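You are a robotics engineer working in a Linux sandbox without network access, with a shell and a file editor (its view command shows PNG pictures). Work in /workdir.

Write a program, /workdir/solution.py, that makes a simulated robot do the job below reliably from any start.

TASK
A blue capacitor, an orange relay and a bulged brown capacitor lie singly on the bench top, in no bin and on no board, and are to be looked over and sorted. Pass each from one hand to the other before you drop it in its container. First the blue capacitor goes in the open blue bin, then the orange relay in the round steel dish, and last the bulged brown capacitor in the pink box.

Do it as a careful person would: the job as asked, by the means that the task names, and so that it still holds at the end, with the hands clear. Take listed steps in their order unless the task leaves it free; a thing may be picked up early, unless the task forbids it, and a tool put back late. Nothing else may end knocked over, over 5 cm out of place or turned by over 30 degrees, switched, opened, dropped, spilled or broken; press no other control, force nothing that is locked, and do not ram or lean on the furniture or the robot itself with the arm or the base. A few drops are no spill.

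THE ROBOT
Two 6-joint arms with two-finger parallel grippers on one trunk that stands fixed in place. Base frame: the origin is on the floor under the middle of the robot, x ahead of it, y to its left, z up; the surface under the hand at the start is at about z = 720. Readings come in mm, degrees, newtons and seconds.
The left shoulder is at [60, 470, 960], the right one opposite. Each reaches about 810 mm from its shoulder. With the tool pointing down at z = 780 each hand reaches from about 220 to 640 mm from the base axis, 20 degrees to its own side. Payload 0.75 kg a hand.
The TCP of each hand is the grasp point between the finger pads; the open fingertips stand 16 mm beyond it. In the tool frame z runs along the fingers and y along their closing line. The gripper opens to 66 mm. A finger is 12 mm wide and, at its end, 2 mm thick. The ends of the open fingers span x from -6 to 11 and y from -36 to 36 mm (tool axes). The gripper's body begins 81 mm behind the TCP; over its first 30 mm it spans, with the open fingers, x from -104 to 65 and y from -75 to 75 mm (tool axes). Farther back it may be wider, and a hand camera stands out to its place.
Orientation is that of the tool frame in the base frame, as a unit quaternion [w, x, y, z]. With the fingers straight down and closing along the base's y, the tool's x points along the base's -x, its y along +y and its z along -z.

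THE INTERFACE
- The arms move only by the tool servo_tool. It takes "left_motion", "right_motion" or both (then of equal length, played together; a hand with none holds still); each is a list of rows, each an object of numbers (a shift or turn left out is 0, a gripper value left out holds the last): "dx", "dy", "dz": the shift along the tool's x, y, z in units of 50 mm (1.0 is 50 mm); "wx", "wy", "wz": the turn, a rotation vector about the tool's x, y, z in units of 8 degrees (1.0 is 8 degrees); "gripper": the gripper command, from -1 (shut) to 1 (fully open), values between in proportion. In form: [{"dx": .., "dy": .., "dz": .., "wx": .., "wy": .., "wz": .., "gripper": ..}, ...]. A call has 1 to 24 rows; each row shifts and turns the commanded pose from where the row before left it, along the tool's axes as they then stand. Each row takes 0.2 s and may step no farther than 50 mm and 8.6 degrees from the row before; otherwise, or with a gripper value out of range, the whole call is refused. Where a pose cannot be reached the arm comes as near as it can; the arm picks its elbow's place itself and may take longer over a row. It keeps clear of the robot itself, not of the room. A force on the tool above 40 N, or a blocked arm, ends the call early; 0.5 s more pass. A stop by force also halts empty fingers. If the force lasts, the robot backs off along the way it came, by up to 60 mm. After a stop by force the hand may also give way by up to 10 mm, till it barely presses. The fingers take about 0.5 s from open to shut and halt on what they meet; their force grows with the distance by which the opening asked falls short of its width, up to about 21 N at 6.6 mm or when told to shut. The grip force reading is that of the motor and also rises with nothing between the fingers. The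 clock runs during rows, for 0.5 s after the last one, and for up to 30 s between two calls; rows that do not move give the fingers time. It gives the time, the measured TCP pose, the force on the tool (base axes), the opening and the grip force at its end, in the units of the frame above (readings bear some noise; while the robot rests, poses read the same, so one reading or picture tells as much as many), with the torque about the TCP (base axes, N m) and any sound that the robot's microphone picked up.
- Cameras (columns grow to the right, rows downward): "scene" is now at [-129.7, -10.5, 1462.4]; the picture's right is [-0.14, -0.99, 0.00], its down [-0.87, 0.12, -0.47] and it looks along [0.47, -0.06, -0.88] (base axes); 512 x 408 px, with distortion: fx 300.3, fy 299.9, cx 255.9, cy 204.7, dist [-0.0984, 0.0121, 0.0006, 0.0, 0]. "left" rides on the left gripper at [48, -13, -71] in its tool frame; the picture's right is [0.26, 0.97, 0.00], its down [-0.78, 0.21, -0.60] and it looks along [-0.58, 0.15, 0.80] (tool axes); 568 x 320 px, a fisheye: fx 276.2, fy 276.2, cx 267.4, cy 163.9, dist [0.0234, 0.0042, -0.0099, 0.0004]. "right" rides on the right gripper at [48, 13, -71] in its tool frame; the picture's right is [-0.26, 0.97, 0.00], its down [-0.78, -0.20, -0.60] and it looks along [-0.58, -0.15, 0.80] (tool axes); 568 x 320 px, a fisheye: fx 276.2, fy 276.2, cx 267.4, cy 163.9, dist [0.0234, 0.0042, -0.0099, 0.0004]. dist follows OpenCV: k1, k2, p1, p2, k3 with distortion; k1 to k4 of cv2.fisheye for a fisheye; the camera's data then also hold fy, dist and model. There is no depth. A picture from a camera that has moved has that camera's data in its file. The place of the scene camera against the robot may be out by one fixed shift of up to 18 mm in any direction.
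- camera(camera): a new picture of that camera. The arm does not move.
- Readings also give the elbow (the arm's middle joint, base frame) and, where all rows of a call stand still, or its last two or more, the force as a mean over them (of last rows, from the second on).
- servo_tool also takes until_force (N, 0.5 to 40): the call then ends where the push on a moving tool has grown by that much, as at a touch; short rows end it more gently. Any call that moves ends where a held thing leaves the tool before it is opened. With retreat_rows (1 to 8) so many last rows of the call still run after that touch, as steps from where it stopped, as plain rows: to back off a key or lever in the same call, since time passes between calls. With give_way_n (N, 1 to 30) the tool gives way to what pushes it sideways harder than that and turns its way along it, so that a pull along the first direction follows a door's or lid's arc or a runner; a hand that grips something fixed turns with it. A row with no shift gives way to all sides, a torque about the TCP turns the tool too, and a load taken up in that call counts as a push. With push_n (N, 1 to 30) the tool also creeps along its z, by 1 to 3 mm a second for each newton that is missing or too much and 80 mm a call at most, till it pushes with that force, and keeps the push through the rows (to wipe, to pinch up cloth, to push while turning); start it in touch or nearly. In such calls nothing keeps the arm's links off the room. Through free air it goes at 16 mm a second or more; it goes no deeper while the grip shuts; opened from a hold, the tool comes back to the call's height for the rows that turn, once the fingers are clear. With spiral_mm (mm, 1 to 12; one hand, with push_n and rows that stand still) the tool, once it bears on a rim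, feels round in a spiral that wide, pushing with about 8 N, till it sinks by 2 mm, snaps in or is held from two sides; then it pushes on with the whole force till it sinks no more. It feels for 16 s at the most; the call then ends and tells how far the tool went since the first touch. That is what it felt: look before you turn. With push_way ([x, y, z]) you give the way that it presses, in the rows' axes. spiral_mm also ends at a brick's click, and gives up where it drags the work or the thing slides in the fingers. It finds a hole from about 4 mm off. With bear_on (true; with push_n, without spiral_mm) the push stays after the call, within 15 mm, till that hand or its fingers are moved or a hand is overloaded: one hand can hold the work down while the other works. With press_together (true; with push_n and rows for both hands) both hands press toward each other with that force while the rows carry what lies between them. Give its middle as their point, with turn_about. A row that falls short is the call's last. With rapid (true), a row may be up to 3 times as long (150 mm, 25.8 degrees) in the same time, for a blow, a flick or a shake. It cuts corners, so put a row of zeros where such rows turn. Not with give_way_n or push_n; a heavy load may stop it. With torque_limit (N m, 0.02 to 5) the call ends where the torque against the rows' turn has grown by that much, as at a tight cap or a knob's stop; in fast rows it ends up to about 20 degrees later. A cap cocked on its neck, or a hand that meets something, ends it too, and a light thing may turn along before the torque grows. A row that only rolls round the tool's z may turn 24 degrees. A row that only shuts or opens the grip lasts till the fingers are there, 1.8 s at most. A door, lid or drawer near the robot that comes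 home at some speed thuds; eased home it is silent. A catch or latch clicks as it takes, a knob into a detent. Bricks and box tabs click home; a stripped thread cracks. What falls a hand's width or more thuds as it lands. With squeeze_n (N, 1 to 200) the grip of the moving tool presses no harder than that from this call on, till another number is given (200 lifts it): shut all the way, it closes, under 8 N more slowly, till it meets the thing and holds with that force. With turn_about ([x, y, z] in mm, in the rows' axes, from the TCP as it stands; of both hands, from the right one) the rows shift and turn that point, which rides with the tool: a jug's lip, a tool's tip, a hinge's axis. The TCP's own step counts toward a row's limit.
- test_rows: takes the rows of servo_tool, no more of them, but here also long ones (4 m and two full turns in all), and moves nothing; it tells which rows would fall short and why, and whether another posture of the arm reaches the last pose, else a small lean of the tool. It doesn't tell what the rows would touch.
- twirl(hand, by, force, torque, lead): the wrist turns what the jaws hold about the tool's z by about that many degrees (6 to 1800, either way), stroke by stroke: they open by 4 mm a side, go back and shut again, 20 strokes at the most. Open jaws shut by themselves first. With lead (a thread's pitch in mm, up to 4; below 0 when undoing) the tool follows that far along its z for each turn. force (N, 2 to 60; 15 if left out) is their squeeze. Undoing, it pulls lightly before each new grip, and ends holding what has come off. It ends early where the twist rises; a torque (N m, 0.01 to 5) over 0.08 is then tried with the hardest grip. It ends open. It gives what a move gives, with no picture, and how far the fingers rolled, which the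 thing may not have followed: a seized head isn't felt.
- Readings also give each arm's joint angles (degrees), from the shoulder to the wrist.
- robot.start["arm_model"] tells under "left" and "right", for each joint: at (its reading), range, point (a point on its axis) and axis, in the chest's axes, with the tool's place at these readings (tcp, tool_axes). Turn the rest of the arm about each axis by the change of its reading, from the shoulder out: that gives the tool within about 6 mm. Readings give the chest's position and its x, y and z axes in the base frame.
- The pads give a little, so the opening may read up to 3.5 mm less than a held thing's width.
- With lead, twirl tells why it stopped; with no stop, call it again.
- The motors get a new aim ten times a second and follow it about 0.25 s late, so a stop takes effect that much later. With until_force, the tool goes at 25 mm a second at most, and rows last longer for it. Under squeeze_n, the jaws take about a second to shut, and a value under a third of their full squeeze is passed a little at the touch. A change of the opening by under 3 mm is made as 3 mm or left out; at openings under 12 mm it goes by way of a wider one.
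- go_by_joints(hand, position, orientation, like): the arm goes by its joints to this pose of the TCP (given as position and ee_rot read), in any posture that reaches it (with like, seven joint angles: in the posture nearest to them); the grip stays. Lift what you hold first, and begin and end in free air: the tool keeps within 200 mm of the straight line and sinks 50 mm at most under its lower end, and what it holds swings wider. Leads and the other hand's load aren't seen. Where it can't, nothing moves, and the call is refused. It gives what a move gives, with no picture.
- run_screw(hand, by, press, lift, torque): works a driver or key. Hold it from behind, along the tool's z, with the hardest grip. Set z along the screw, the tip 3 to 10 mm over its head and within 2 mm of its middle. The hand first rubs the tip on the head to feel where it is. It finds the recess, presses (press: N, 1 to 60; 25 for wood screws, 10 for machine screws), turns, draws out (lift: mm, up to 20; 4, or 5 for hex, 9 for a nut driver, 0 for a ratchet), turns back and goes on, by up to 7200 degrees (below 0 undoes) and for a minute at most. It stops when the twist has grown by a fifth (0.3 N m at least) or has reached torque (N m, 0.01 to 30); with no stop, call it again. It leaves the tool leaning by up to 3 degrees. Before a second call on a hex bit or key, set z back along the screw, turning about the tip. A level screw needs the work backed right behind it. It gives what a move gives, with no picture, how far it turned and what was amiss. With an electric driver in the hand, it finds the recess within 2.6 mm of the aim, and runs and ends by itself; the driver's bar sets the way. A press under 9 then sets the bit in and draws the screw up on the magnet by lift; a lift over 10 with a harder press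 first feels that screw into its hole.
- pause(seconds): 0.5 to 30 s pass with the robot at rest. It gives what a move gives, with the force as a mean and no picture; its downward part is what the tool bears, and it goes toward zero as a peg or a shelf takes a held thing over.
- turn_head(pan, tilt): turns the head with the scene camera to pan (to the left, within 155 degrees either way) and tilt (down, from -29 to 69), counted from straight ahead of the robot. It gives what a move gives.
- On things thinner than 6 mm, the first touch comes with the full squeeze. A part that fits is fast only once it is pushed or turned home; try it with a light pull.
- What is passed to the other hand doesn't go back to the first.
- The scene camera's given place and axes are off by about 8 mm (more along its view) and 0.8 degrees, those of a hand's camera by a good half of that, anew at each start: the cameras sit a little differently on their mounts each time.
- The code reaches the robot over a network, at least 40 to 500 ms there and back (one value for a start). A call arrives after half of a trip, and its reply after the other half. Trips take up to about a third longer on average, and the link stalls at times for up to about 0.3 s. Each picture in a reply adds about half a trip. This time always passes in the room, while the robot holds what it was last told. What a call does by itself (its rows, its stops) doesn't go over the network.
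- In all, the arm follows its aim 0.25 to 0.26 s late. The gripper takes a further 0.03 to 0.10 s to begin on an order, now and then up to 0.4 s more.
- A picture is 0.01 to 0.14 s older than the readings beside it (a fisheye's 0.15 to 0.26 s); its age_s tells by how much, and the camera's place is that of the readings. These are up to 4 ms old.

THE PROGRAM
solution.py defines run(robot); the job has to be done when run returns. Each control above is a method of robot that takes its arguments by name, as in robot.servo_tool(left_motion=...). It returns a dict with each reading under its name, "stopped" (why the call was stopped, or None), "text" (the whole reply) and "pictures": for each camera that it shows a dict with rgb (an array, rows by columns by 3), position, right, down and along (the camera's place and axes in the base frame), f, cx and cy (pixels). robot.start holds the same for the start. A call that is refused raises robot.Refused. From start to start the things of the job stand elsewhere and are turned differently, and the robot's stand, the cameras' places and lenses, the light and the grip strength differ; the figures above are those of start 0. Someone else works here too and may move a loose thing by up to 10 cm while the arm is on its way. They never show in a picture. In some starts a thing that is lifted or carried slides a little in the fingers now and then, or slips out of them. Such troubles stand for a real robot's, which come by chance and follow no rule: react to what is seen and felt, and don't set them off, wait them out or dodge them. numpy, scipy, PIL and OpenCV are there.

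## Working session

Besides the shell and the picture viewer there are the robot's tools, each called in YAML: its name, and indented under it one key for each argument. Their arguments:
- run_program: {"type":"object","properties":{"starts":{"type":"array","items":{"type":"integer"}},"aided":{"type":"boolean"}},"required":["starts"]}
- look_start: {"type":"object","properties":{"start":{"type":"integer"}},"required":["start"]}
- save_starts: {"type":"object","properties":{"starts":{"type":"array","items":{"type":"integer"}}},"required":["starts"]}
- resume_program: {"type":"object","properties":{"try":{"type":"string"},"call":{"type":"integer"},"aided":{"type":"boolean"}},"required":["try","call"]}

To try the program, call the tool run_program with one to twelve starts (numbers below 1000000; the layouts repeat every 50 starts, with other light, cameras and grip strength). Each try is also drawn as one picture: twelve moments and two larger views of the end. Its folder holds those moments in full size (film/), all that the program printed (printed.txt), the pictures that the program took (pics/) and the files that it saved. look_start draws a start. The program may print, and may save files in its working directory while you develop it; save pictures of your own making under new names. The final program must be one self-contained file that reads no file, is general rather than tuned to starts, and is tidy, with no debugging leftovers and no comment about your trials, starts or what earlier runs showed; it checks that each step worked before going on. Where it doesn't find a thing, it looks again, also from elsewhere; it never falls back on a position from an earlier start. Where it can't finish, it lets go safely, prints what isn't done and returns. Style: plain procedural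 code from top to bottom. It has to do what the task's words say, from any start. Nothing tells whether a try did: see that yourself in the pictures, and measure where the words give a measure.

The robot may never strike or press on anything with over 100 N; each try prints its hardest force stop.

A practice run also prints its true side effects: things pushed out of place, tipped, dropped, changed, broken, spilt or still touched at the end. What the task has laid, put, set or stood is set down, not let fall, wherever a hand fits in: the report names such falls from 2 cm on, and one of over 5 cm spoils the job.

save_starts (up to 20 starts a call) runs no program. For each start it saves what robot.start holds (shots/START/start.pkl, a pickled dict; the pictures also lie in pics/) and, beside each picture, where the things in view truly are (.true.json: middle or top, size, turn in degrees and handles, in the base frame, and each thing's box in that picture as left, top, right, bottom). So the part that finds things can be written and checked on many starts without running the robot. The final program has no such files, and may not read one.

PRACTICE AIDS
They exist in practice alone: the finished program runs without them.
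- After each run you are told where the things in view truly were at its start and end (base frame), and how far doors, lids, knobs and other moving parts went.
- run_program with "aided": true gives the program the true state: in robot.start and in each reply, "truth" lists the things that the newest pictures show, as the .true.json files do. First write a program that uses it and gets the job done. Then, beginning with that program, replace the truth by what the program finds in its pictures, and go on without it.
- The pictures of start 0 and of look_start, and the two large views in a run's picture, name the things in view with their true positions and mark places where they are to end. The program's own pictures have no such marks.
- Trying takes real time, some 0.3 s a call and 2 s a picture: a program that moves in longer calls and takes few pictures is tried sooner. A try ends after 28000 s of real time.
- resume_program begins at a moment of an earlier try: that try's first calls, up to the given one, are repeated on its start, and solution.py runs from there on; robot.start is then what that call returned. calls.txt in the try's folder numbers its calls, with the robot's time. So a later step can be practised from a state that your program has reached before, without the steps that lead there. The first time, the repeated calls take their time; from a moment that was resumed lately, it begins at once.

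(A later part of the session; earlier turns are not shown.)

View /workdir/runs/032_start35/film.png

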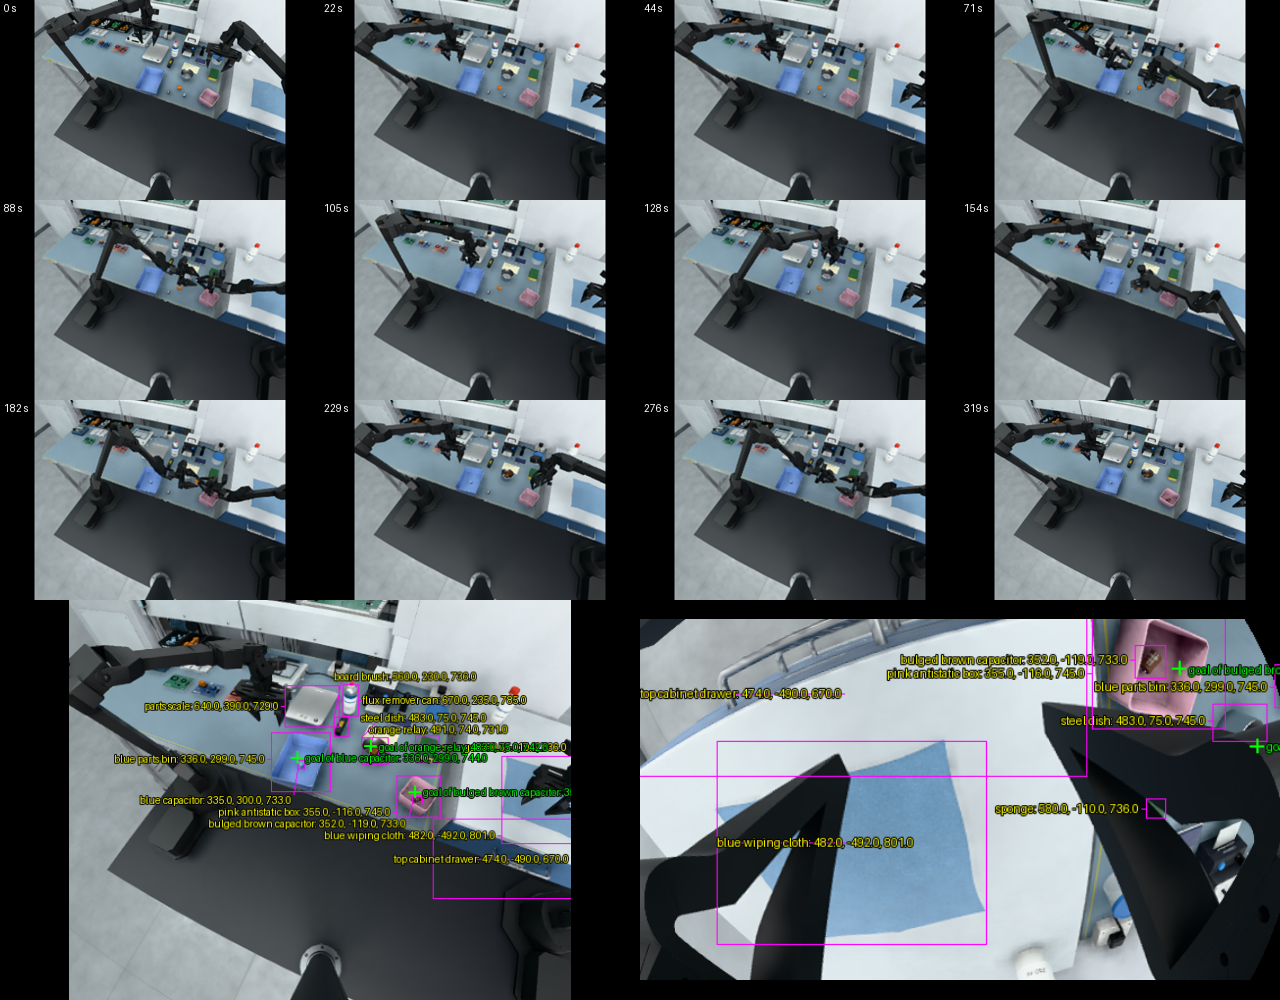

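View /workdir/runs/032_start30/film.png

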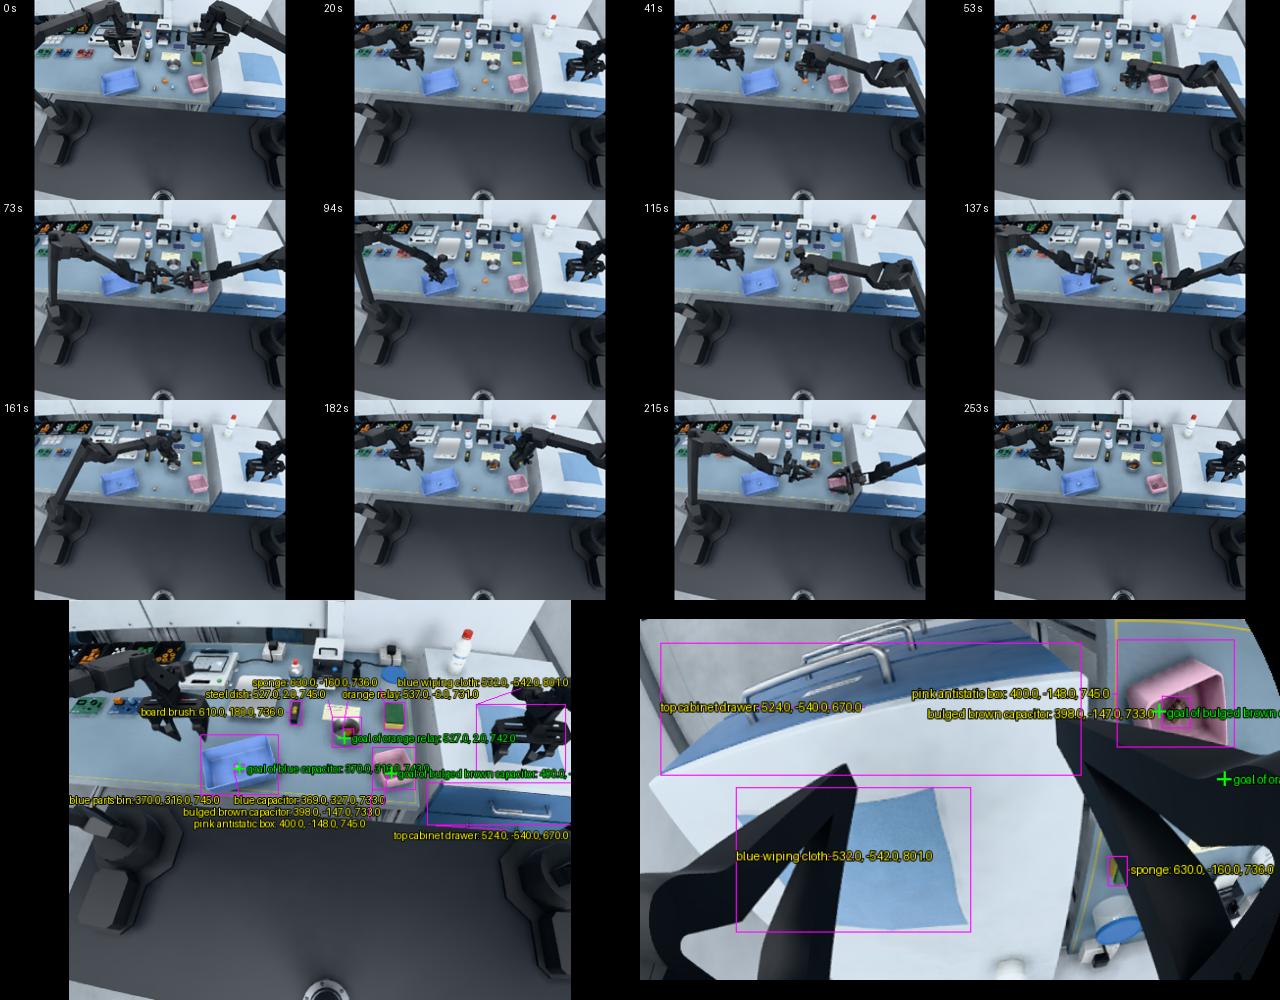

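run_program:
  starts: [40,41,42,43,44,45,46,47,48,49]

```text
start 40: the program ran to its end; ended at 249 s after 159 calls; force stops 0; side effects: none; picture: runs/033_start40/film.png
truly, at the start (base frame, mm): blue capacitor middle [276.0, -60.0, 729.0], turned -90.0 degrees; blue parts bin middle [360.0, 228.0, 745.0], turned -82.0 degrees; orange relay middle [320.0, -6.0, 727.0], turned -60.0 degrees; steel dish middle [405.0, 29.0, 745.0], turned 175.0 degrees; bulged brown capacitor middle [256.0, 50.0, 729.0], turned -90.0 degrees; pink antistatic box middle [336.0, -172.0, 745.0], turned 66.0 degrees; flux remover spray button middle [620.0, 135.0, 862.0], slid to -0.0 (shut 0.0, open 3.0); parts scale tare button middle [504.0, 235.0, 739.0], slid to -0.0 (shut 0.0, open 2.0); board brush middle [510.0, 130.0, 736.0], turned 0.0 degrees; flux remover can middle [620.0, 135.0, 785.0], turned -90.0 degrees; job card middle [540.0, -30.0, 720.0], turned -93.0 degrees; sponge middle [530.0, -210.0, 736.0]; parts scale middle [590.0, 290.0, 729.0], turned -90.0 degrees
truly, at the end (base frame, mm): blue capacitor middle [354.0, 235.0, 733.0], turned 126.0 degrees; blue parts bin middle [360.0, 228.0, 745.0], turned -82.0 degrees; orange relay middle [408.0, 25.0, 731.0], turned 137.0 degrees; steel dish middle [405.0, 29.0, 745.0], turned 175.0 degrees; bulged brown capacitor middle [331.0, -185.0, 733.0], turned 52.0 degrees; pink antistatic box middle [336.0, -172.0, 745.0], turned 66.0 degrees; blue wiping cloth middle [432.0, -592.0, 801.0], its own corners [[309.0, -466.0, 801.0], [305.0, -705.0, 802.0], [546.0, -712.0, 801.0], [551.0, -473.0, 801.0]], 100% lying open; parts scale tare button middle [504.0, 235.0, 739.0], slid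 to -0.0 (shut 0.0, open 2.0); sponge middle [530.0, -210.0, 736.0]; parts scale middle [590.0, 290.0, 729.0], turned -90.0 degrees; blue capacitor middle [537.0, 585.0, 742.0], turned -90.0 degrees; top cabinet drawer middle [424.0, -590.0, 670.0], slid to 0.0 (shut 0.0, open 420.0); board brush middle [510.0, 130.0, 736.0], turned 0.0 degrees; red control board middle [525.0, 610.0, 727.0], turned -90.0 degrees; red bottle cap middle [720.0, -420.0, 943.0], turned -90.0 degrees; flux remover can middle [620.0, 135.0, 785.0], turned -90.0 degrees
truly, parts that move: flux remover spray button slides from 0 (shut) to 3 (open) mm: -0 at the start, -0 to -0 on the way, -0 at the end; parts scale tare button slides from 0 (shut) to 2 (open) mm: -0 at the start, -0 to -0 on the way, -0 at the end; green start button slides from 0 (shut) to 3 (open) mm: -0 at the start, -0 to -0 on the way, -0 at the end; top cabinet drawer slides from 0 (shut) to 420 (open) mm: 0 at the start, 0 to 0 on the way, 0 at the end; label printer switch turns from 0 (shut) to 60 (open) degrees: 0 at the start, 0 to 0 on the way, 0 at the end; print button slides from 0 (shut) to 3 (open) mm: -0 at the start, -0 to -0 on the way, -0 at the end
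The blue capacitor is in the blue bin.
The orange relay is in the steel dish.
The brown capacitor is in the pink box.

start 41: the program ran to its end; ended at 269 s after 156 calls; force stops 0; side effects: none; picture: runs/033_start41/film.png
truly, at the start (base frame, mm): blue capacitor middle [276.0, -60.0, 729.0], turned -90.0 degrees; blue parts bin middle [302.0, 286.0, 745.0], turned -81.0 degrees; orange relay middle [320.0, -6.0, 727.0], turned -60.0 degrees; steel dish middle [440.0, -54.0, 745.0], turned -94.0 degrees; bulged brown capacitor middle [256.0, 50.0, 729.0], turned -90.0 degrees; pink antistatic box middle [326.0, -178.0, 745.0], turned -99.0 degrees; sponge middle [530.0, -210.0, 736.0]; job card middle [540.0, -30.0, 720.0], turned -93.0 degrees; board brush middle [510.0, 130.0, 736.0], turned 0.0 degrees; flux remover spray button middle [620.0, 135.0, 862.0], slid to -0.0 (shut 0.0, open 3.0); blue ink pad middle [640.0, -85.0, 726.0], turned -90.0 degrees; flux remover can middle [620.0, 135.0, 785.0], turned -90.0 degrees; print button middle [700.0, 7.0, 784.0], slid to -0.0 (shut 0.0, open 3.0); tub lid middle [700.0, -210.0, 776.0], turned -90.0 degrees; parts scale tare button middle [504.0, 235.0, 739.0], slid to -0.0 (shut 0.0, open 2.0); label printer switch middle [700.0, 63.0, 789.0], turned to 0.0 degrees (shut 0.0, open 60.0)
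truly, at the end (base frame, mm): blue capacitor middle [300.0, 291.0, 733.0], turned 142.0 degrees; blue parts bin middle [302.0, 286.0, 745.0], turned -81.0 degrees; orange relay middle [442.0, -53.0, 731.0], turned 49.0 degrees; steel dish middle [440.0, -54.0, 745.0], turned -94.0 degrees; bulged brown capacitor middle [322.0, -185.0, 733.0], turned 48.0 degrees; pink antistatic box middle [326.0, -178.0, 745.0], turned -99.0 degrees; blue wiping cloth middle [432.0, -592.0, 801.0], its own corners [[309.0, -466.0, 801.0], [305.0, -705.0, 802.0], [546.0, -712.0, 801.0], [551.0, -473.0, 801.0]], 100% lying open; sponge middle [530.0, -210.0, 736.0]; parts scale middle [590.0, 290.0, 729.0], turned -90.0 degrees; top cabinet drawer middle [424.0, -590.0, 670.0], slid to 0.0 (shut 0.0, open 420.0); board brush middle [510.0, 130.0, 736.0], turned 0.0 degrees; blue capacitor middle [537.0, 585.0, 742.0], turned -90.0 degrees; red control board middle [525.0, 610.0, 727.0], turned -90.0 degrees; flux remover spray button middle [620.0, 135.0, 862.0], slid to -0.0 (shut 0.0, open 3.0); red bottle cap middle [720.0, -420.0, 943.0], turned -90.0 degrees; cleaner bottle middle [720.0, -420.0, 874.0], turned -90.0 degrees
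truly, parts that move: flux remover spray button slides from 0 (shut) to 3 (open) mm: -0 at the start, -0 to -0 on the way, -0 at the end; print button slides from 0 (shut) to 3 (open) mm: -0 at the start, -0 to -0 on the way, -0 at the end; parts scale tare button slides from 0 (shut) to 2 (open) mm: -0 at the start, -0 to -0 on the way, -0 at the end; label printer switch turns from 0 (shut) to 60 (open) degrees: 0 at the start, 0 to 0 on the way, 0 at the end; top cabinet drawer slides from 0 (shut) to 420 (open) mm: 0 at the start, 0 to 0 on the way, 0 at the end; green start button slides from 0 (shut) to 3 (open) mm: -0 at the start, -0 to -0 on the way, -0 at the end
The blue capacitor is in the blue bin.
The orange relay is in the steel dish.
The brown capacitor is in the pink box.

start 42: the program ran to its end; ended at 285 s after 158 calls; force stops 0; side effects: none; picture: runs/033_start42/film.png
truly, at the start (base frame, mm): blue capacitor middle [376.0, -10.0, 729.0], turned -90.0 degrees; blue parts bin middle [433.0, 276.0, 745.0], turned -81.0 degrees; orange relay middle [420.0, 44.0, 727.0], turned -60.0 degrees; steel dish middle [507.0, 33.0, 745.0], turned -5.0 degrees; bulged brown capacitor middle [356.0, 100.0, 729.0], turned -90.0 degrees; pink antistatic box middle [339.0, -135.0, 745.0], turned 157.0 degrees; sponge middle [630.0, -160.0, 736.0]; job card middle [640.0, 20.0, 720.0], turned -93.0 degrees
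truly, at the end (base frame, mm): blue capacitor middle [428.0, 281.0, 733.0], turned 158.0 degrees; blue parts bin middle [433.0, 276.0, 745.0], turned -81.0 degrees; orange relay middle [507.0, 35.0, 731.0], turned 134.0 degrees; steel dish middle [505.0, 37.0, 745.0], turned -4.0 degrees; bulged brown capacitor middle [342.0, -138.0, 733.0], turned 44.0 degrees; pink antistatic box middle [339.0, -135.0, 745.0], turned 157.0 degrees; blue wiping cloth middle [532.0, -542.0, 801.0], its own corners [[410.0, -416.0, 801.0], [405.0, -655.0, 802.0], [647.0, -662.0, 801.0], [651.0, -423.0, 801.0]], 100% lying open; top cabinet drawer middle [524.0, -540.0, 670.0], slid to 0.0 (shut 0.0, open 420.0); board brush middle [610.0, 180.0, 736.0], turned 0.0 degrees; sponge middle [630.0, -160.0, 736.0]; parts scale middle [690.0, 340.0, 729.0], turned -90.0 degrees
truly, parts that move: parts scale tare button slides from 0 (shut) to 2 (open) mm: -0 at the start, -0 to -0 on the way, -0 at the end; top cabinet drawer slides from 0 (shut) to 420 (open) mm: 0 at the start, 0 to 0 on the way, 0 at the end; flux remover spray button slides from 0 (shut) to 3 (open) mm: -0 at the start, -0 to -0 on the way, -0 at the end; green start button slides from 0 (shut) to 3 (open) mm: -0 at the start, -0 to -0 on the way, -0 at the end; label printer switch turns from 0 (shut) to 60 (open) degrees: 0 at the start, 0 to 0 on the way, 0 at the end; print button slides from 0 (shut) to 3 (open) mm: -0 at the start, -0 to -0 on the way, -0 at the end
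The blue capacitor is in the blue bin.
The orange relay is in the steel dish.
The brown capacitor is in the pink box.

start 43: the program ran to its end; ended at 245 s after 153 calls; force stops 0; side effects: none; picture: runs/033_start43/film.png
truly, at the start (base frame, mm): blue capacitor middle [276.0, -110.0, 729.0], turned -90.0 degrees; blue parts bin middle [324.0, 158.0, 745.0], turned -85.0 degrees; orange relay middle [320.0, -56.0, 727.0], turned -60.0 degrees; steel dish middle [434.0, -27.0, 745.0], turned 72.0 degrees; bulged brown capacitor middle [256.0, 0.0, 729.0], turned -90.0 degrees; pink antistatic box middle [322.0, -238.0, 745.0], turned -124.0 degrees; flux remover spray button middle [620.0, 85.0, 862.0], slid to -0.0 (shut 0.0, open 3.0); board brush middle [510.0, 80.0, 736.0], turned 0.0 degrees; parts scale tare button middle [504.0, 185.0, 739.0], slid to -0.0 (shut 0.0, open 2.0); flux remover can middle [620.0, 85.0, 785.0], turned -90.0 degrees; sponge middle [530.0, -260.0, 736.0]; job card middle [540.0, -80.0, 720.0], turned -93.0 degrees; parts scale middle [590.0, 240.0, 729.0], turned -90.0 degrees; label printer switch middle [700.0, 13.0, 789.0], turned to 0.0 degrees (shut 0.0, open 60.0); blue ink pad middle [640.0, -135.0, 726.0], turned -90.0 degrees
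truly, at the end (base frame, mm): blue capacitor middle [325.0, 164.0, 733.0], turned 132.0 degrees; blue parts bin middle [324.0, 158.0, 745.0], turned -85.0 degrees; orange relay middle [447.0, -22.0, 731.0], turned -69.0 degrees; steel dish middle [440.0, -30.0, 745.0], turned 72.0 degrees; bulged brown capacitor middle [318.0, -252.0, 733.0], turned 44.0 degrees; pink antistatic box middle [326.0, -240.0, 745.0], turned -124.0 degrees; sponge middle [530.0, -260.0, 736.0]; blue wiping cloth middle [432.0, -642.0, 801.0], its own corners [[309.0, -516.0, 801.0], [305.0, -755.0, 802.0], [546.0, -762.0, 801.0], [551.0, -523.0, 801.0]], 100% lying open; parts scale tare button middle [504.0, 185.0, 739.0], slid to -0.0 (shut 0.0, open 2.0); red control board middle [525.0, 560.0, 727.0], turned -90.0 degrees; parts scale middle [590.0, 240.0, 729.0], turned -90.0 degrees; top cabinet drawer middle [424.0, -640.0, 670.0], slid to 0.0 (shut 0.0, open 420.0); board brush middle [510.0, 80.0, 736.0], turned 0.0 degrees; red bottle cap middle [720.0, -470.0, 943.0], turned -90.0 degrees; job card middle [540.0, -80.0, 720.0], turned -93.0 degrees; cleaner bottle middle [720.0, -470.0, 874.0], turned -90.0 degrees
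truly, parts that move: flux remover spray button slides from 0 (shut) to 3 (open) mm: -0 at the start, -0 to -0 on the way, -0 at the end; parts scale tare button slides from 0 (shut) to 2 (open) mm: -0 at the start, -0 to -0 on the way, -0 at the end; label printer switch turns from 0 (shut) to 60 (open) degrees: 0 at the start, 0 to 0 on the way, 0 at the end; top cabinet drawer slides from 0 (shut) to 420 (open) mm: 0 at the start, 0 to 0 on the way, 0 at the end; green start button slides from 0 (shut) to 3 (open) mm: -0 at the start, -0 to -0 on the way, -0 at the end; board tester switch turns from 0 (shut) to 60 (open) degrees: 0 at the start, 0 to 0 on the way, 0 at the end; print button slides from 0 (shut) to 3 (open) mm: -0 at the start, -0 to -0 on the way, -0 at the end; label printer lid turns from 0 (shut) to 100 (open) degrees: -0 at the start, -0 to -0 on the way, -0 at the end
The blue capacitor is in the blue bin.
The orange relay is in the steel dish.
The brown capacitor is in the pink box.

start 44: the program ran to its end; ended at 339 s after 202 calls; force stops 0; side effects: none; picture: runs/033_start44/film.png
truly, at the start (base frame, mm): blue capacitor middle [276.0, -160.0, 729.0], turned -90.0 degrees; blue parts bin middle [319.0, 123.0, 745.0], turned -49.0 degrees; orange relay middle [320.0, -106.0, 727.0], turned -60.0 degrees; steel dish middle [417.0, -129.0, 745.0], turned 58.0 degrees; bulged brown capacitor middle [256.0, -50.0, 729.0], turned -90.0 degrees; pink antistatic box middle [356.0, -322.0, 745.0], turned 143.0 degrees; board brush middle [510.0, 30.0, 736.0], turned 0.0 degrees; flux remover spray button middle [620.0, 35.0, 862.0], slid to -0.0 (shut 0.0, open 3.0); parts scale tare button middle [504.0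, 135.0, 739.0], slid to -0.0 (shut 0.0, open 2.0); sponge middle [530.0, -310.0, 736.0]; flux remover can middle [620.0, 35.0, 785.0], turned -90.0 degrees; job card middle [540.0, -130.0, 720.0], turned -93.0 degrees; parts scale middle [590.0, 190.0, 729.0], turned -90.0 degrees; label printer switch middle [700.0, -37.0, 789.0], turned to 0.0 degrees (shut 0.0, open 60.0); print button middle [700.0, -93.0, 784.0], slid to -0.0 (shut 0.0, open 3.0); tub lid middle [700.0, -310.0, 776.0], turned -90.0 degrees
truly, at the end (base frame, mm): blue capacitor middle [312.0, 118.0, 733.0], turned -60.0 degrees; blue parts bin middle [319.0, 123.0, 745.0], turned -49.0 degrees; orange relay middle [420.0, -128.0, 731.0], turned -47.0 degrees; steel dish middle [417.0, -129.0, 745.0], turned 58.0 degrees; bulged brown capacitor middle [356.0, -326.0, 733.0], turned 26.0 degrees; pink antistatic box middle [356.0, -322.0, 745.0], turned 143.0 degrees; sponge middle [530.0, -310.0, 736.0]; red control board middle [525.0, 510.0, 727.0], turned -90.0 degrees; blue wiping cloth middle [432.0, -692.0, 801.0], its own corners [[309.0, -566.0, 801.0], [305.0, -805.0, 802.0], [546.0, -812.0, 801.0], [551.0, -573.0, 801.0]], 100% lying open; parts scale tare button middle [504.0, 135.0, 739.0], slid to -0.0 (shut 0.0, open 2.0); parts scale middle [590.0, 190.0, 729.0], turned -90.0 degrees; job card middle [540.0, -130.0, 720.0], turned -93.0 degrees; board tester switch middle [647.0, 490.0, 757.0], turned to 0.0 degrees (shut 0.0, open 60.0); blue capacitor middle [537.0, 665.0, 742.0], turned -90.0 degrees; tub lid middle [700.0, -310.0, 776.0], turned -90.0 degrees; top cabinet drawer middle [424.0, -690.0, 670.0], slid to 0.0 (shut 0.0, open 420.0)
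truly, parts that move: flux remover spray button slides from 0 (shut) to 3 (open) mm: -0 at the start, -0 to -0 on the way, -0 at the end; parts scale tare button slides from 0 (shut) to 2 (open) mm: -0 at the start, -0 to -0 on the way, -0 at the end; label printer switch turns from 0 (shut) to 60 (open) degrees: 0 at the start, 0 to 0 on the way, 0 at the end; print button slides from 0 (shut) to 3 (open) mm: -0 at the start, -0 to -0 on the way, -0 at the end; green start button slides from 0 (shut) to 3 (open) mm: -0 at the start, -0 to -0 on the way, -0 at the end; board tester switch turns from 0 (shut) to 60 (open) degrees: 0 at the start, 0 to 0 on the way, 0 at the end; top cabinet drawer slides from 0 (shut) to 420 (open) mm: 0 at the start, 0 to 0 on the way, 0 at the end; label printer lid turns from 0 (shut) to 100 (open) degrees: -0 at the start, -0 to -0 on the way, -0 at the end
The blue capacitor is in the blue bin.
The orange relay is in the steel dish.
The brown capacitor is in the pink box.

start 45: the program ran to its end; ended at 238 s after 155 calls; force stops 0; side effects: none; picture: runs/033_start45/film.png
truly, at the start (base frame, mm): blue capacitor middle [326.0, -110.0, 729.0], turned -90.0 degrees; blue parts bin middle [407.0, 258.0, 745.0], turned -105.0 degrees; orange relay middle [370.0, -56.0, 727.0], turned -60.0 degrees; steel dish middle [481.0, -56.0, 745.0], turned 83.0 degrees; bulged brown capacitor middle [306.0, 0.0, 729.0], turned -90.0 degrees; pink antistatic box middle [324.0, -259.0, 745.0], turned -99.0 degrees; sponge middle [580.0, -260.0, 736.0]; job card middle [590.0, -80.0, 720.0], turned -93.0 degrees; parts scale tare button middle [554.0, 185.0, 739.0], slid to -0.0 (shut 0.0, open 2.0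); flux remover spray button middle [670.0, 85.0, 862.0], slid to -0.0 (shut 0.0, open 3.0); board brush middle [560.0, 80.0, 736.0], turned 0.0 degrees; blue ink pad middle [690.0, -135.0, 726.0], turned -90.0 degrees; flux remover can middle [670.0, 85.0, 785.0], turned -90.0 degrees; tub lid middle [750.0, -260.0, 776.0], turned -90.0 degrees
truly, at the end (base frame, mm): blue capacitor middle [386.0, 271.0, 733.0], turned -25.0 degrees; blue parts bin middle [407.0, 258.0, 745.0], turned -105.0 degrees; orange relay middle [483.0, -56.0, 731.0], turned -44.0 degrees; steel dish middle [481.0, -57.0, 745.0], turned 83.0 degrees; bulged brown capacitor middle [321.0, -268.0, 733.0], turned 43.0 degrees; pink antistatic box middle [324.0, -259.0, 745.0], turned -99.0 degrees; blue wiping cloth middle [482.0, -642.0, 801.0], its own corners [[359.0, -516.0, 801.0], [355.0, -755.0, 802.0], [596.0, -762.0, 801.0], [601.0, -523.0, 801.0]], 100% lying open; sponge middle [580.0, -260.0, 736.0]; red control board middle [575.0, 560.0, 727.0], turned -90.0 degrees; parts scale middle [640.0, 240.0, 729.0], turned -90.0 degrees; top cabinet drawer middle [474.0, -640.0, 670.0], slid to 0.0 (shut 0.0, open 420.0); board brush middle [560.0, 80.0, 736.0], turned 0.0 degrees
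truly, parts that move: parts scale tare button slides from 0 (shut) to 2 (open) mm: -0 at the start, -0 to -0 on the way, -0 at the end; flux remover spray button slides from 0 (shut) to 3 (open) mm: -0 at the start, -0 to -0 on the way, -0 at the end; green start button slides from 0 (shut) to 3 (open) mm: -0 at the start, -0 to -0 on the way, -0 at the end; top cabinet drawer slides from 0 (shut) to 420 (open) mm: 0 at the start, 0 to 0 on the way, 0 at the end; board tester switch turns from 0 (shut) to 60 (open) degrees: 0 at the start, 0 to 0 on the way, 0 at the end; print button slides from 0 (shut) to 3 (open) mm: -0 at the start, -0 to -0 on the way, -0 at the end; label printer switch turns from 0 (shut) to 60 (open) degrees: 0 at the start, 0 to 0 on the way, 0 at the end
The blue capacitor is in the blue bin.
The orange relay is in the steel dish.
The brown capacitor is in the pink box.

start 46: the program ran to its end; ended at 259 s after 152 calls; force stops 0; side effects: none; picture: runs/033_start46/film.png
truly, at the start (base frame, mm): blue capacitor middle [326.0, -60.0, 729.0], turned -90.0 degrees; blue parts bin middle [333.0, 240.0, 745.0], turned 176.0 degrees; orange relay middle [370.0, -6.0, 727.0], turned -60.0 degrees; steel dish middle [474.0, -86.0, 745.0], turned 62.0 degrees; bulged brown capacitor middle [306.0, 50.0, 729.0], turned -90.0 degrees; pink antistatic box middle [425.0, -230.0, 745.0], turned 79.0 degrees; board brush middle [560.0, 130.0, 736.0], turned 0.0 degrees
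truly, at the end (base frame, mm): blue capacitor middle [323.0, 244.0, 733.0], turned 133.0 degrees; blue parts bin middle [333.0, 240.0, 745.0], turned 176.0 degrees; orange relay middle [481.0, -83.0, 731.0], turned 36.0 degrees; steel dish middle [474.0, -86.0, 745.0], turned 62.0 degrees; bulged brown capacitor middle [416.0, -240.0, 733.0], turned -149.0 degrees; pink antistatic box middle [425.0, -230.0, 745.0], turned 79.0 degrees; blue wiping cloth middle [482.0, -592.0, 801.0], its own corners [[360.0, -466.0, 801.0], [355.0, -705.0, 802.0], [597.0, -712.0, 801.0], [601.0, -473.0, 801.0]], 100% lying open; parts scale tare button middle [554.0, 235.0, 739.0], slid to -0.0 (shut 0.0, open 2.0); sponge middle [580.0, -210.0, 736.0]; top cabinet drawer middle [474.0, -590.0, 670.0], slid to 0.0 (shut 0.0, open 420.0); parts scale middle [640.0, 290.0, 729.0], turned -90.0 degrees; board brush middle [560.0, 130.0, 736.0], turned 0.0 degrees; red control board middle [575.0, 610.0, 727.0], turned -90.0 degrees; flux remover spray button middle [670.0, 135.0, 862.0], slid to -0.0 (shut 0.0, open 3.0)
truly, parts that move: parts scale tare button slides from 0 (shut) to 2 (open) mm: -0 at the start, -0 to -0 on the way, -0 at the end; flux remover spray button slides from 0 (shut) to 3 (open) mm: -0 at the start, -0 to -0 on the way, -0 at the end; top cabinet drawer slides from 0 (shut) to 420 (open) mm: 0 at the start, 0 to 0 on the way, 0 at the end; label printer switch turns from 0 (shut) to 60 (open) degrees: 0 at the start, 0 to 0 on the way, 0 at the end; print button slides from 0 (shut) to 3 (open) mm: -0 at the start, -0 to -0 on the way, -0 at the end; green start button slides from 0 (shut) to 3 (open) mm: -0 at the start, -0 to -0 on the way, -0 at the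 end
The blue capacitor is in the blue bin.
The orange relay is in the steel dish.
The brown capacitor is in the pink box.

start 47: the program ran to its end; ended at 366 s after 190 calls; force stops 0; side effects: none; picture: runs/033_start47/film.png
truly, at the start (base frame, mm): blue capacitor middle [326.0, -160.0, 729.0], turned -90.0 degrees; blue parts bin middle [340.0, 134.0, 745.0], turned -35.0 degrees; orange relay middle [370.0, -106.0, 727.0], turned -60.0 degrees; steel dish middle [452.0, -84.0, 745.0], turned 0.0 degrees; bulged brown capacitor middle [306.0, -50.0, 729.0], turned -90.0 degrees; pink antistatic box middle [429.0, -299.0, 745.0], turned 62.0 degrees; parts scale tare button middle [554.0, 135.0, 739.0], slid to -0.0 (shut 0.0, open 2.0); board brush middle [560.0, 30.0, 736.0], turned 0.0 degrees; flux remover spray button middle [670.0, 35.0, 862.0], slid to -0.0 (shut 0.0, open 3.0); sponge middle [580.0, -310.0, 736.0]; flux remover can middle [670.0, 35.0, 785.0], turned -90.0 degrees; parts scale middle [640.0, 190.0, 729.0], turned -90.0 degrees; job card middle [590.0, -130.0, 720.0], turned -93.0 degrees
truly, at the end (base frame, mm): blue capacitor middle [340.0, 140.0, 733.0], turned 131.0 degrees; blue parts bin middle [340.0, 134.0, 745.0], turned -35.0 degrees; orange relay middle [454.0, -79.0, 731.0], turned 136.0 degrees; steel dish middle [452.0, -82.0, 745.0], turned 2.0 degrees; bulged brown capacitor middle [408.0, -309.0, 733.0], turned -156.0 degrees; pink antistatic box middle [429.0, -299.0, 745.0], turned 62.0 degrees; sponge middle [580.0, -310.0, 736.0]; red control board middle [575.0, 510.0, 727.0], turned -90.0 degrees; blue wiping cloth middle [482.0, -692.0, 801.0], its own corners [[360.0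, -566.0, 801.0], [355.0, -805.0, 802.0], [597.0, -812.0, 801.0], [601.0, -573.0, 801.0]], 100% lying open; job card middle [590.0, -130.0, 720.0], turned -93.0 degrees; parts scale middle [640.0, 190.0, 729.0], turned -90.0 degrees
truly, parts that move: parts scale tare button slides from 0 (shut) to 2 (open) mm: -0 at the start, -0 to -0 on the way, -0 at the end; flux remover spray button slides from 0 (shut) to 3 (open) mm: -0 at the start, -0 to -0 on the way, -0 at the end; green start button slides from 0 (shut) to 3 (open) mm: -0 at the start, -0 to -0 on the way, -0 at the end; print button slides from 0 (shut) to 3 (open) mm: -0 at the start, -0 to -0 on the way, -0 at the end; label printer switch turns from 0 (shut) to 60 (open) degrees: 0 at the start, 0 to 0 on the way, 0 at the end
The blue capacitor is in the blue bin.
The orange relay is in the steel dish.
The brown capacitor is in the pink box.

start 48: the program ran to its end; ended at 355 s after 197 calls; force stops 0; side effects: none; picture: runs/033_start48/film.png
truly, at the start (base frame, mm): blue capacitor middle [326.0, -60.0, 729.0], turned -90.0 degrees; blue parts bin middle [347.0, 195.0, 745.0], turned -144.0 degrees; orange relay middle [370.0, -6.0, 727.0], turned -60.0 degrees; steel dish middle [485.0, -70.0, 745.0], turned 9.0 degrees; bulged brown capacitor middle [306.0, 50.0, 729.0], turned -90.0 degrees; pink antistatic box middle [320.0, -185.0, 745.0], turned 141.0 degrees; board brush middle [560.0, 130.0, 736.0], turned 0.0 degrees; flux remover spray button middle [670.0, 135.0, 862.0], slid to -0.0 (shut 0.0, open 3.0); parts scale tare button middle [554.0, 235.0, 739.0], slid to -0.0 (shut 0.0, open 2.0); job card middle [590.0, -30.0, 720.0], turned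 -93.0 degrees; flux remover can middle [670.0, 135.0, 785.0], turned -90.0 degrees
truly, at the end (base frame, mm): blue capacitor middle [358.0, 199.0, 733.0], turned 154.0 degrees; blue parts bin middle [347.0, 195.0, 745.0], turned -144.0 degrees; orange relay middle [486.0, -69.0, 731.0], turned 28.0 degrees; steel dish middle [485.0, -70.0, 745.0], turned 9.0 degrees; bulged brown capacitor middle [320.0, -185.0, 733.0], turned -43.0 degrees; pink antistatic box middle [320.0, -185.0, 745.0], turned 141.0 degrees; blue wiping cloth middle [482.0, -592.0, 801.0], its own corners [[360.0, -466.0, 801.0], [355.0, -705.0, 802.0], [597.0, -712.0, 801.0], [601.0, -473.0, 801.0]], 100% lying open; sponge middle [580.0, -210.0, 736.0]; top cabinet drawer middle [474.0, -590.0, 670.0], slid to 0.0 (shut 0.0, open 420.0); board brush middle [560.0, 130.0, 736.0], turned 0.0 degrees; parts scale middle [640.0, 290.0, 729.0], turned -90.0 degrees; red control board middle [575.0, 610.0, 727.0], turned -90.0 degrees
truly, parts that move: flux remover spray button slides from 0 (shut) to 3 (open) mm: -0 at the start, -0 to -0 on the way, -0 at the end; parts scale tare button slides from 0 (shut) to 2 (open) mm: -0 at the start, -0 to -0 on the way, -0 at the end; top cabinet drawer slides from 0 (shut) to 420 (open) mm: 0 at the start, 0 to 0 on the way, 0 at the end; label printer switch turns from 0 (shut) to 60 (open) degrees: 0 at the start, 0 to 0 on the way, 0 at the end; green start button slides from 0 (shut) to 3 (open) mm: -0 at the start, -0 to -0 on the way, -0 at the end; print button slides from 0 (shut) to 3 (open) mm: -0 at the start, -0 to -0 on the way, -0 at the end
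The blue capacitor is in the blue bin.
The orange relay is in the steel dish.
The brown capacitor is in the pink box.

start 49: the program ran to its end; ended at 271 s after 162 calls; force stops 0; side effects: none; picture: runs/033_start49/film.png
truly, at the start (base frame, mm): blue capacitor middle [326.0, -110.0, 729.0], turned -90.0 degrees; blue parts bin middle [358.0, 214.0, 745.0], turned 85.0 degrees; orange relay middle [370.0, -56.0, 727.0], turned -60.0 degrees; steel dish middle [479.0, -86.0, 745.0], turned 96.0 degrees; bulged brown capacitor middle [306.0, 0.0, 729.0], turned -90.0 degrees; pink antistatic box middle [348.0, -258.0, 745.0], turned -87.0 degrees; sponge middle [580.0, -260.0, 736.0]; parts scale tare button middle [554.0, 185.0, 739.0], slid to -0.0 (shut 0.0, open 2.0); board brush middle [560.0, 80.0, 736.0], turned 0.0 degrees; job card middle [590.0, -80.0, 720.0], turned -93.0 degrees; flux remover spray button middle [670.0, 85.0, 862.0], slid to -0.0 (shut 0.0, open 3.0); flux remover can middle [670.0, 85.0, 785.0], turned -90.0 degrees; blue ink pad middle [690.0, -135.0, 726.0], turned -90.0 degrees; parts scale middle [640.0, 240.0, 729.0], turned -90.0 degrees; tub lid middle [750.0, -260.0, 776.0], turned -90.0 degrees
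truly, at the end (base frame, mm): blue capacitor middle [352.0, 228.0, 733.0], turned -46.0 degrees; blue parts bin middle [358.0, 214.0, 745.0], turned 85.0 degrees; orange relay middle [469.0, -91.0, 731.0], turned -48.0 degrees; steel dish middle [469.0, -91.0, 745.0], turned 97.0 degrees; bulged brown capacitor middle [343.0, -261.0, 733.0], turned 39.0 degrees; pink antistatic box middle [348.0, -258.0, 745.0], turned -87.0 degrees; blue wiping cloth middle [482.0, -642.0, 801.0], its own corners [[359.0, -516.0, 801.0], [355.0, -755.0, 802.0], [596.0, -762.0, 801.0], [601.0, -523.0, 801.0]], 100% lying open; sponge middle [580.0, -260.0, 736.0]; red control board middle [575.0, 560.0, 727.0], turned -90.0 degrees; parts scale middle [640.0, 240.0, 729.0], turned -90.0 degrees; top cabinet drawer middle [474.0, -640.0, 670.0], slid to 0.0 (shut 0.0, open 420.0); board brush middle [560.0, 80.0, 736.0], turned 0.0 degrees
truly, parts that move: parts scale tare button slides from 0 (shut) to 2 (open) mm: -0 at the start, -0 to -0 on the way, -0 at the end; flux remover spray button slides from 0 (shut) to 3 (open) mm: -0 at the start, -0 to -0 on the way, -0 at the end; green start button slides from 0 (shut) to 3 (open) mm: -0 at the start, -0 to -0 on the way, -0 at the end; top cabinet drawer slides from 0 (shut) to 420 (open) mm: 0 at the start, 0 to 0 on the way, 0 at the end; print button slides from 0 (shut) to 3 (open) mm: -0 at the start, -0 to -0 on the way, -0 at the end; label printer switch turns from 0 (shut) to 60 (open) degrees: 0 at the start, 0 to 0 on the way, 0 at the end
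The blue capacitor is in the blue bin.
The orange relay is in the steel dish.
The brown capacitor is in the pink box.
```

```bash
cd /workdir && ls -d runs/032_* runs/033_* && for s in 39 44 47 48; do d=$(ls -d runs/03[23]_start$s); echo "== $d"; ls $d; echo "-- printed"; cat $d/printed.txt; echo "-- calls"; wc -l $d/calls.txt; head -5 $d/calls.txt; done
```

```text
runs/032_start30
runs/032_start31
runs/032_start32
runs/032_start33
runs/032_start34
runs/032_start35
runs/032_start36
runs/032_start37
runs/032_start38
runs/032_start39
runs/033_start40
runs/033_start41
runs/033_start42
runs/033_start43
runs/033_start44
runs/033_start45
runs/033_start46
runs/033_start47
runs/033_start48
runs/033_start49
== runs/032_start39
calls.txt
film
film.png
pics
printed.txt
solution.py
-- printed
The blue capacitor is in the blue bin.
The orange relay is in the steel dish.
The brown capacitor is in the pink box.
-- calls
170 runs/032_start39/calls.txt
1 3.9 s servo_tool
2 5.0 s go_by_joints
3 7.4 s servo_tool
4 8.5 s go_by_joints
5 11.2 s servo_tool
== runs/033_start44
calls.txt
film
film.png
pics
printed.txt
solution.py
-- printed
The blue capacitor is in the blue bin.
The orange relay is in the steel dish.
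The brown capacitor is in the pink box.
-- calls
202 runs/033_start44/calls.txt
1 4.3 s servo_tool
2 5.3 s go_by_joints
3 6.8 s servo_tool
4 7.8 s go_by_joints
5 10.3 s servo_tool
== runs/033_start47
calls.txt
film
film.png
pics
printed.txt
solution.py
-- printed
The blue capacitor is in the blue bin.
The orange relay is in the steel dish.
The brown capacitor is in the pink box.
-- calls
190 runs/033_start47/calls.txt
1 4.1 s servo_tool
2 5.2 s go_by_joints
3 7.3 s servo_tool
4 8.3 s go_by_joints
5 11.0 s servo_tool
== runs/033_start48
calls.txt
film
film.png
pics
printed.txt
solution.py
-- printed
The blue capacitor is in the blue bin.
The orange relay is in the steel dish.
The brown capacitor is in the pink box.
-- calls
197 runs/033_start48/calls.txt
1 4.1 s servo_tool
2 5.1 s go_by_joints
3 8.0 s servo_tool
4 9.1 s go_by_joints
5 11.7 s servo_tool
```

```bash
cd /workdir && wc -l solution.py && grep -n "open(\|truth\|pickle\|imwrite\|\.save(" solution.py | head; grep -n "^def " solution.py; sed -n '/^def run/,$p' solution.py
```

```text
1244 solution.py
51:def unit(vector):
56:def turn(rotvec):
60:def turn_between(start, end):
65:def heading(angle):
69:def at_height(place, z):
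73:def apart(one, other):
78:def in_work_area(places):
82:def circle(radius, count=32):
87:def rectangle(length, width):
91:def tool_axes(along, closing):
98:def facing(angle):
103:def finger_points(width, spacing=4.0):
114:def tool_pose(hand):
122:def opening(hand):
126:def forward(hand, angles):
134:def posture(hand, tip, axes):
145:def reachable(hand, tip, axes, slack=0.0):
150:def leaning_outward(hand, place, swivel=0.0):
157:def route(hand, start, end, stride):
169:def row_between(start, end):
175:def servo(hand, rows):
188:def joint_lag(hand):
194:def move(hand, tip, axes, stride=35.0):
212:def settle(hand, tip, axes, within=1.5, stride=35.0, tries=4):
222:def rise(hand):
233:def travel(hand, tip, axes):
243:def park_pose(hand):
247:def park(hand):
264:def grip(hand, width):
270:def holding(hand):
277:def project(view, points):
286:def on_level(view, pixel, z):
294:def sample(image, pixels, outside="nearest"):
299:def level_grid(low, high, cell, z):
304:def disc(diameter):
309:def camera_pose(picture):
314:def finger_outline(width, slide=0.0):
324:def measure_mount(hand, picture):
355:def nearest_edges(image, pixels, outward, reach, least):
366:def measure_mat(view):
375:def in_the_way(hand):
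386:def make_view(hand, picture):
414:def look(hand):
421:def coloured(view, name):
446:def rim_of(name, yaw):
450:def container_template(name, yaw, to_eye):
462:def container_evidence(view, name):
470:def find_container(view, name):
504:def outside_rim(name, points):
512:def container_at(place):
518:def solid(ring, length, order, size, period, bare_end=False):
552:def patches(view, name, distance, striped=False, strict=False):
590:def middle_of(patch):
594:def changed(part, change):
598:def end_for_end(part):
603:def part_pixels(view, part, points):
607:def bounding_edges(view, part):
616:def hull_misfit(view, part, patch):
624:def outline(view, part):
638:def fit_part(view, part, patch, doubt):
660:def fit_resting(view, shape, patch, near, floor):
681:def lies_on(view, place, container):
689:def find_part(view, name, enough=0.2):
714:def seen_again(view, name, enough):
724:def find_held(view, name, expected, doubt):
740:def note_things(view):
761:def above(tip, axes, height):
766:def pose_over(hand, place, distance):
776:def close_views(hand, thing):
786:def wide_views(hand):
795:def look_from(hand, poses, name):
805:def search(name, hands):
811:def nearest_hand(place, hands):
815:def locate(container, hands):
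832:def hand_points(width):
841:def room_round(points, name):
853:def width_along(part, direction):
857:def yaw_of(part):
861:def grasp_pose(part, grasp):
870:def room_for(name, grasp, tip, axes):
876:def grasps(hand, name, skews):
895:def choose_grasp(hand, name):
899:def ease(hand, name, place):
904:def choose_nudge(hand, name, picker):
921:def hover(hand, name, choose):
936:def descend(hand, name, grasp):
951:def lower(hand, tip, axes):
967:def note_held(hand, part):
977:def held_part(hand):
983:def straddle(hand, name, choose):
997:def withdraw(hand):
1002:def pick(hand, name):
1020:def nudge(picker, name):
1035:def passing_axes(giver, tilt, swivel):
1045:def free_spot(name, near):
1052:def hand_over(giver, name, grasp):
1083:def reach_in(taker, name, axes):
1096:def draw_back(hand):
1103:def placing_pose(hand, place, floor, swivel=0.0):
1118:def just_over(tip, axes):
1123:def release(hand, name, tip, axes):
1137:def put_in(hand, name, container):
1159:def set_down(hand, name):
1180:def sort_part(name, container):
1206:def empty_hands(name):
1217:def begin(robot):
1236:def run(robot):
def run(robot):
    begin(robot)
    jobs = list(JOBS)
    while jobs and sort_part(*jobs[0]):
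        jobs.pop(0)
    for job in jobs:
        print("Not done: the %s is not known to be in the %s." % job)
    for hand in HANDS:
        park(hand)
```

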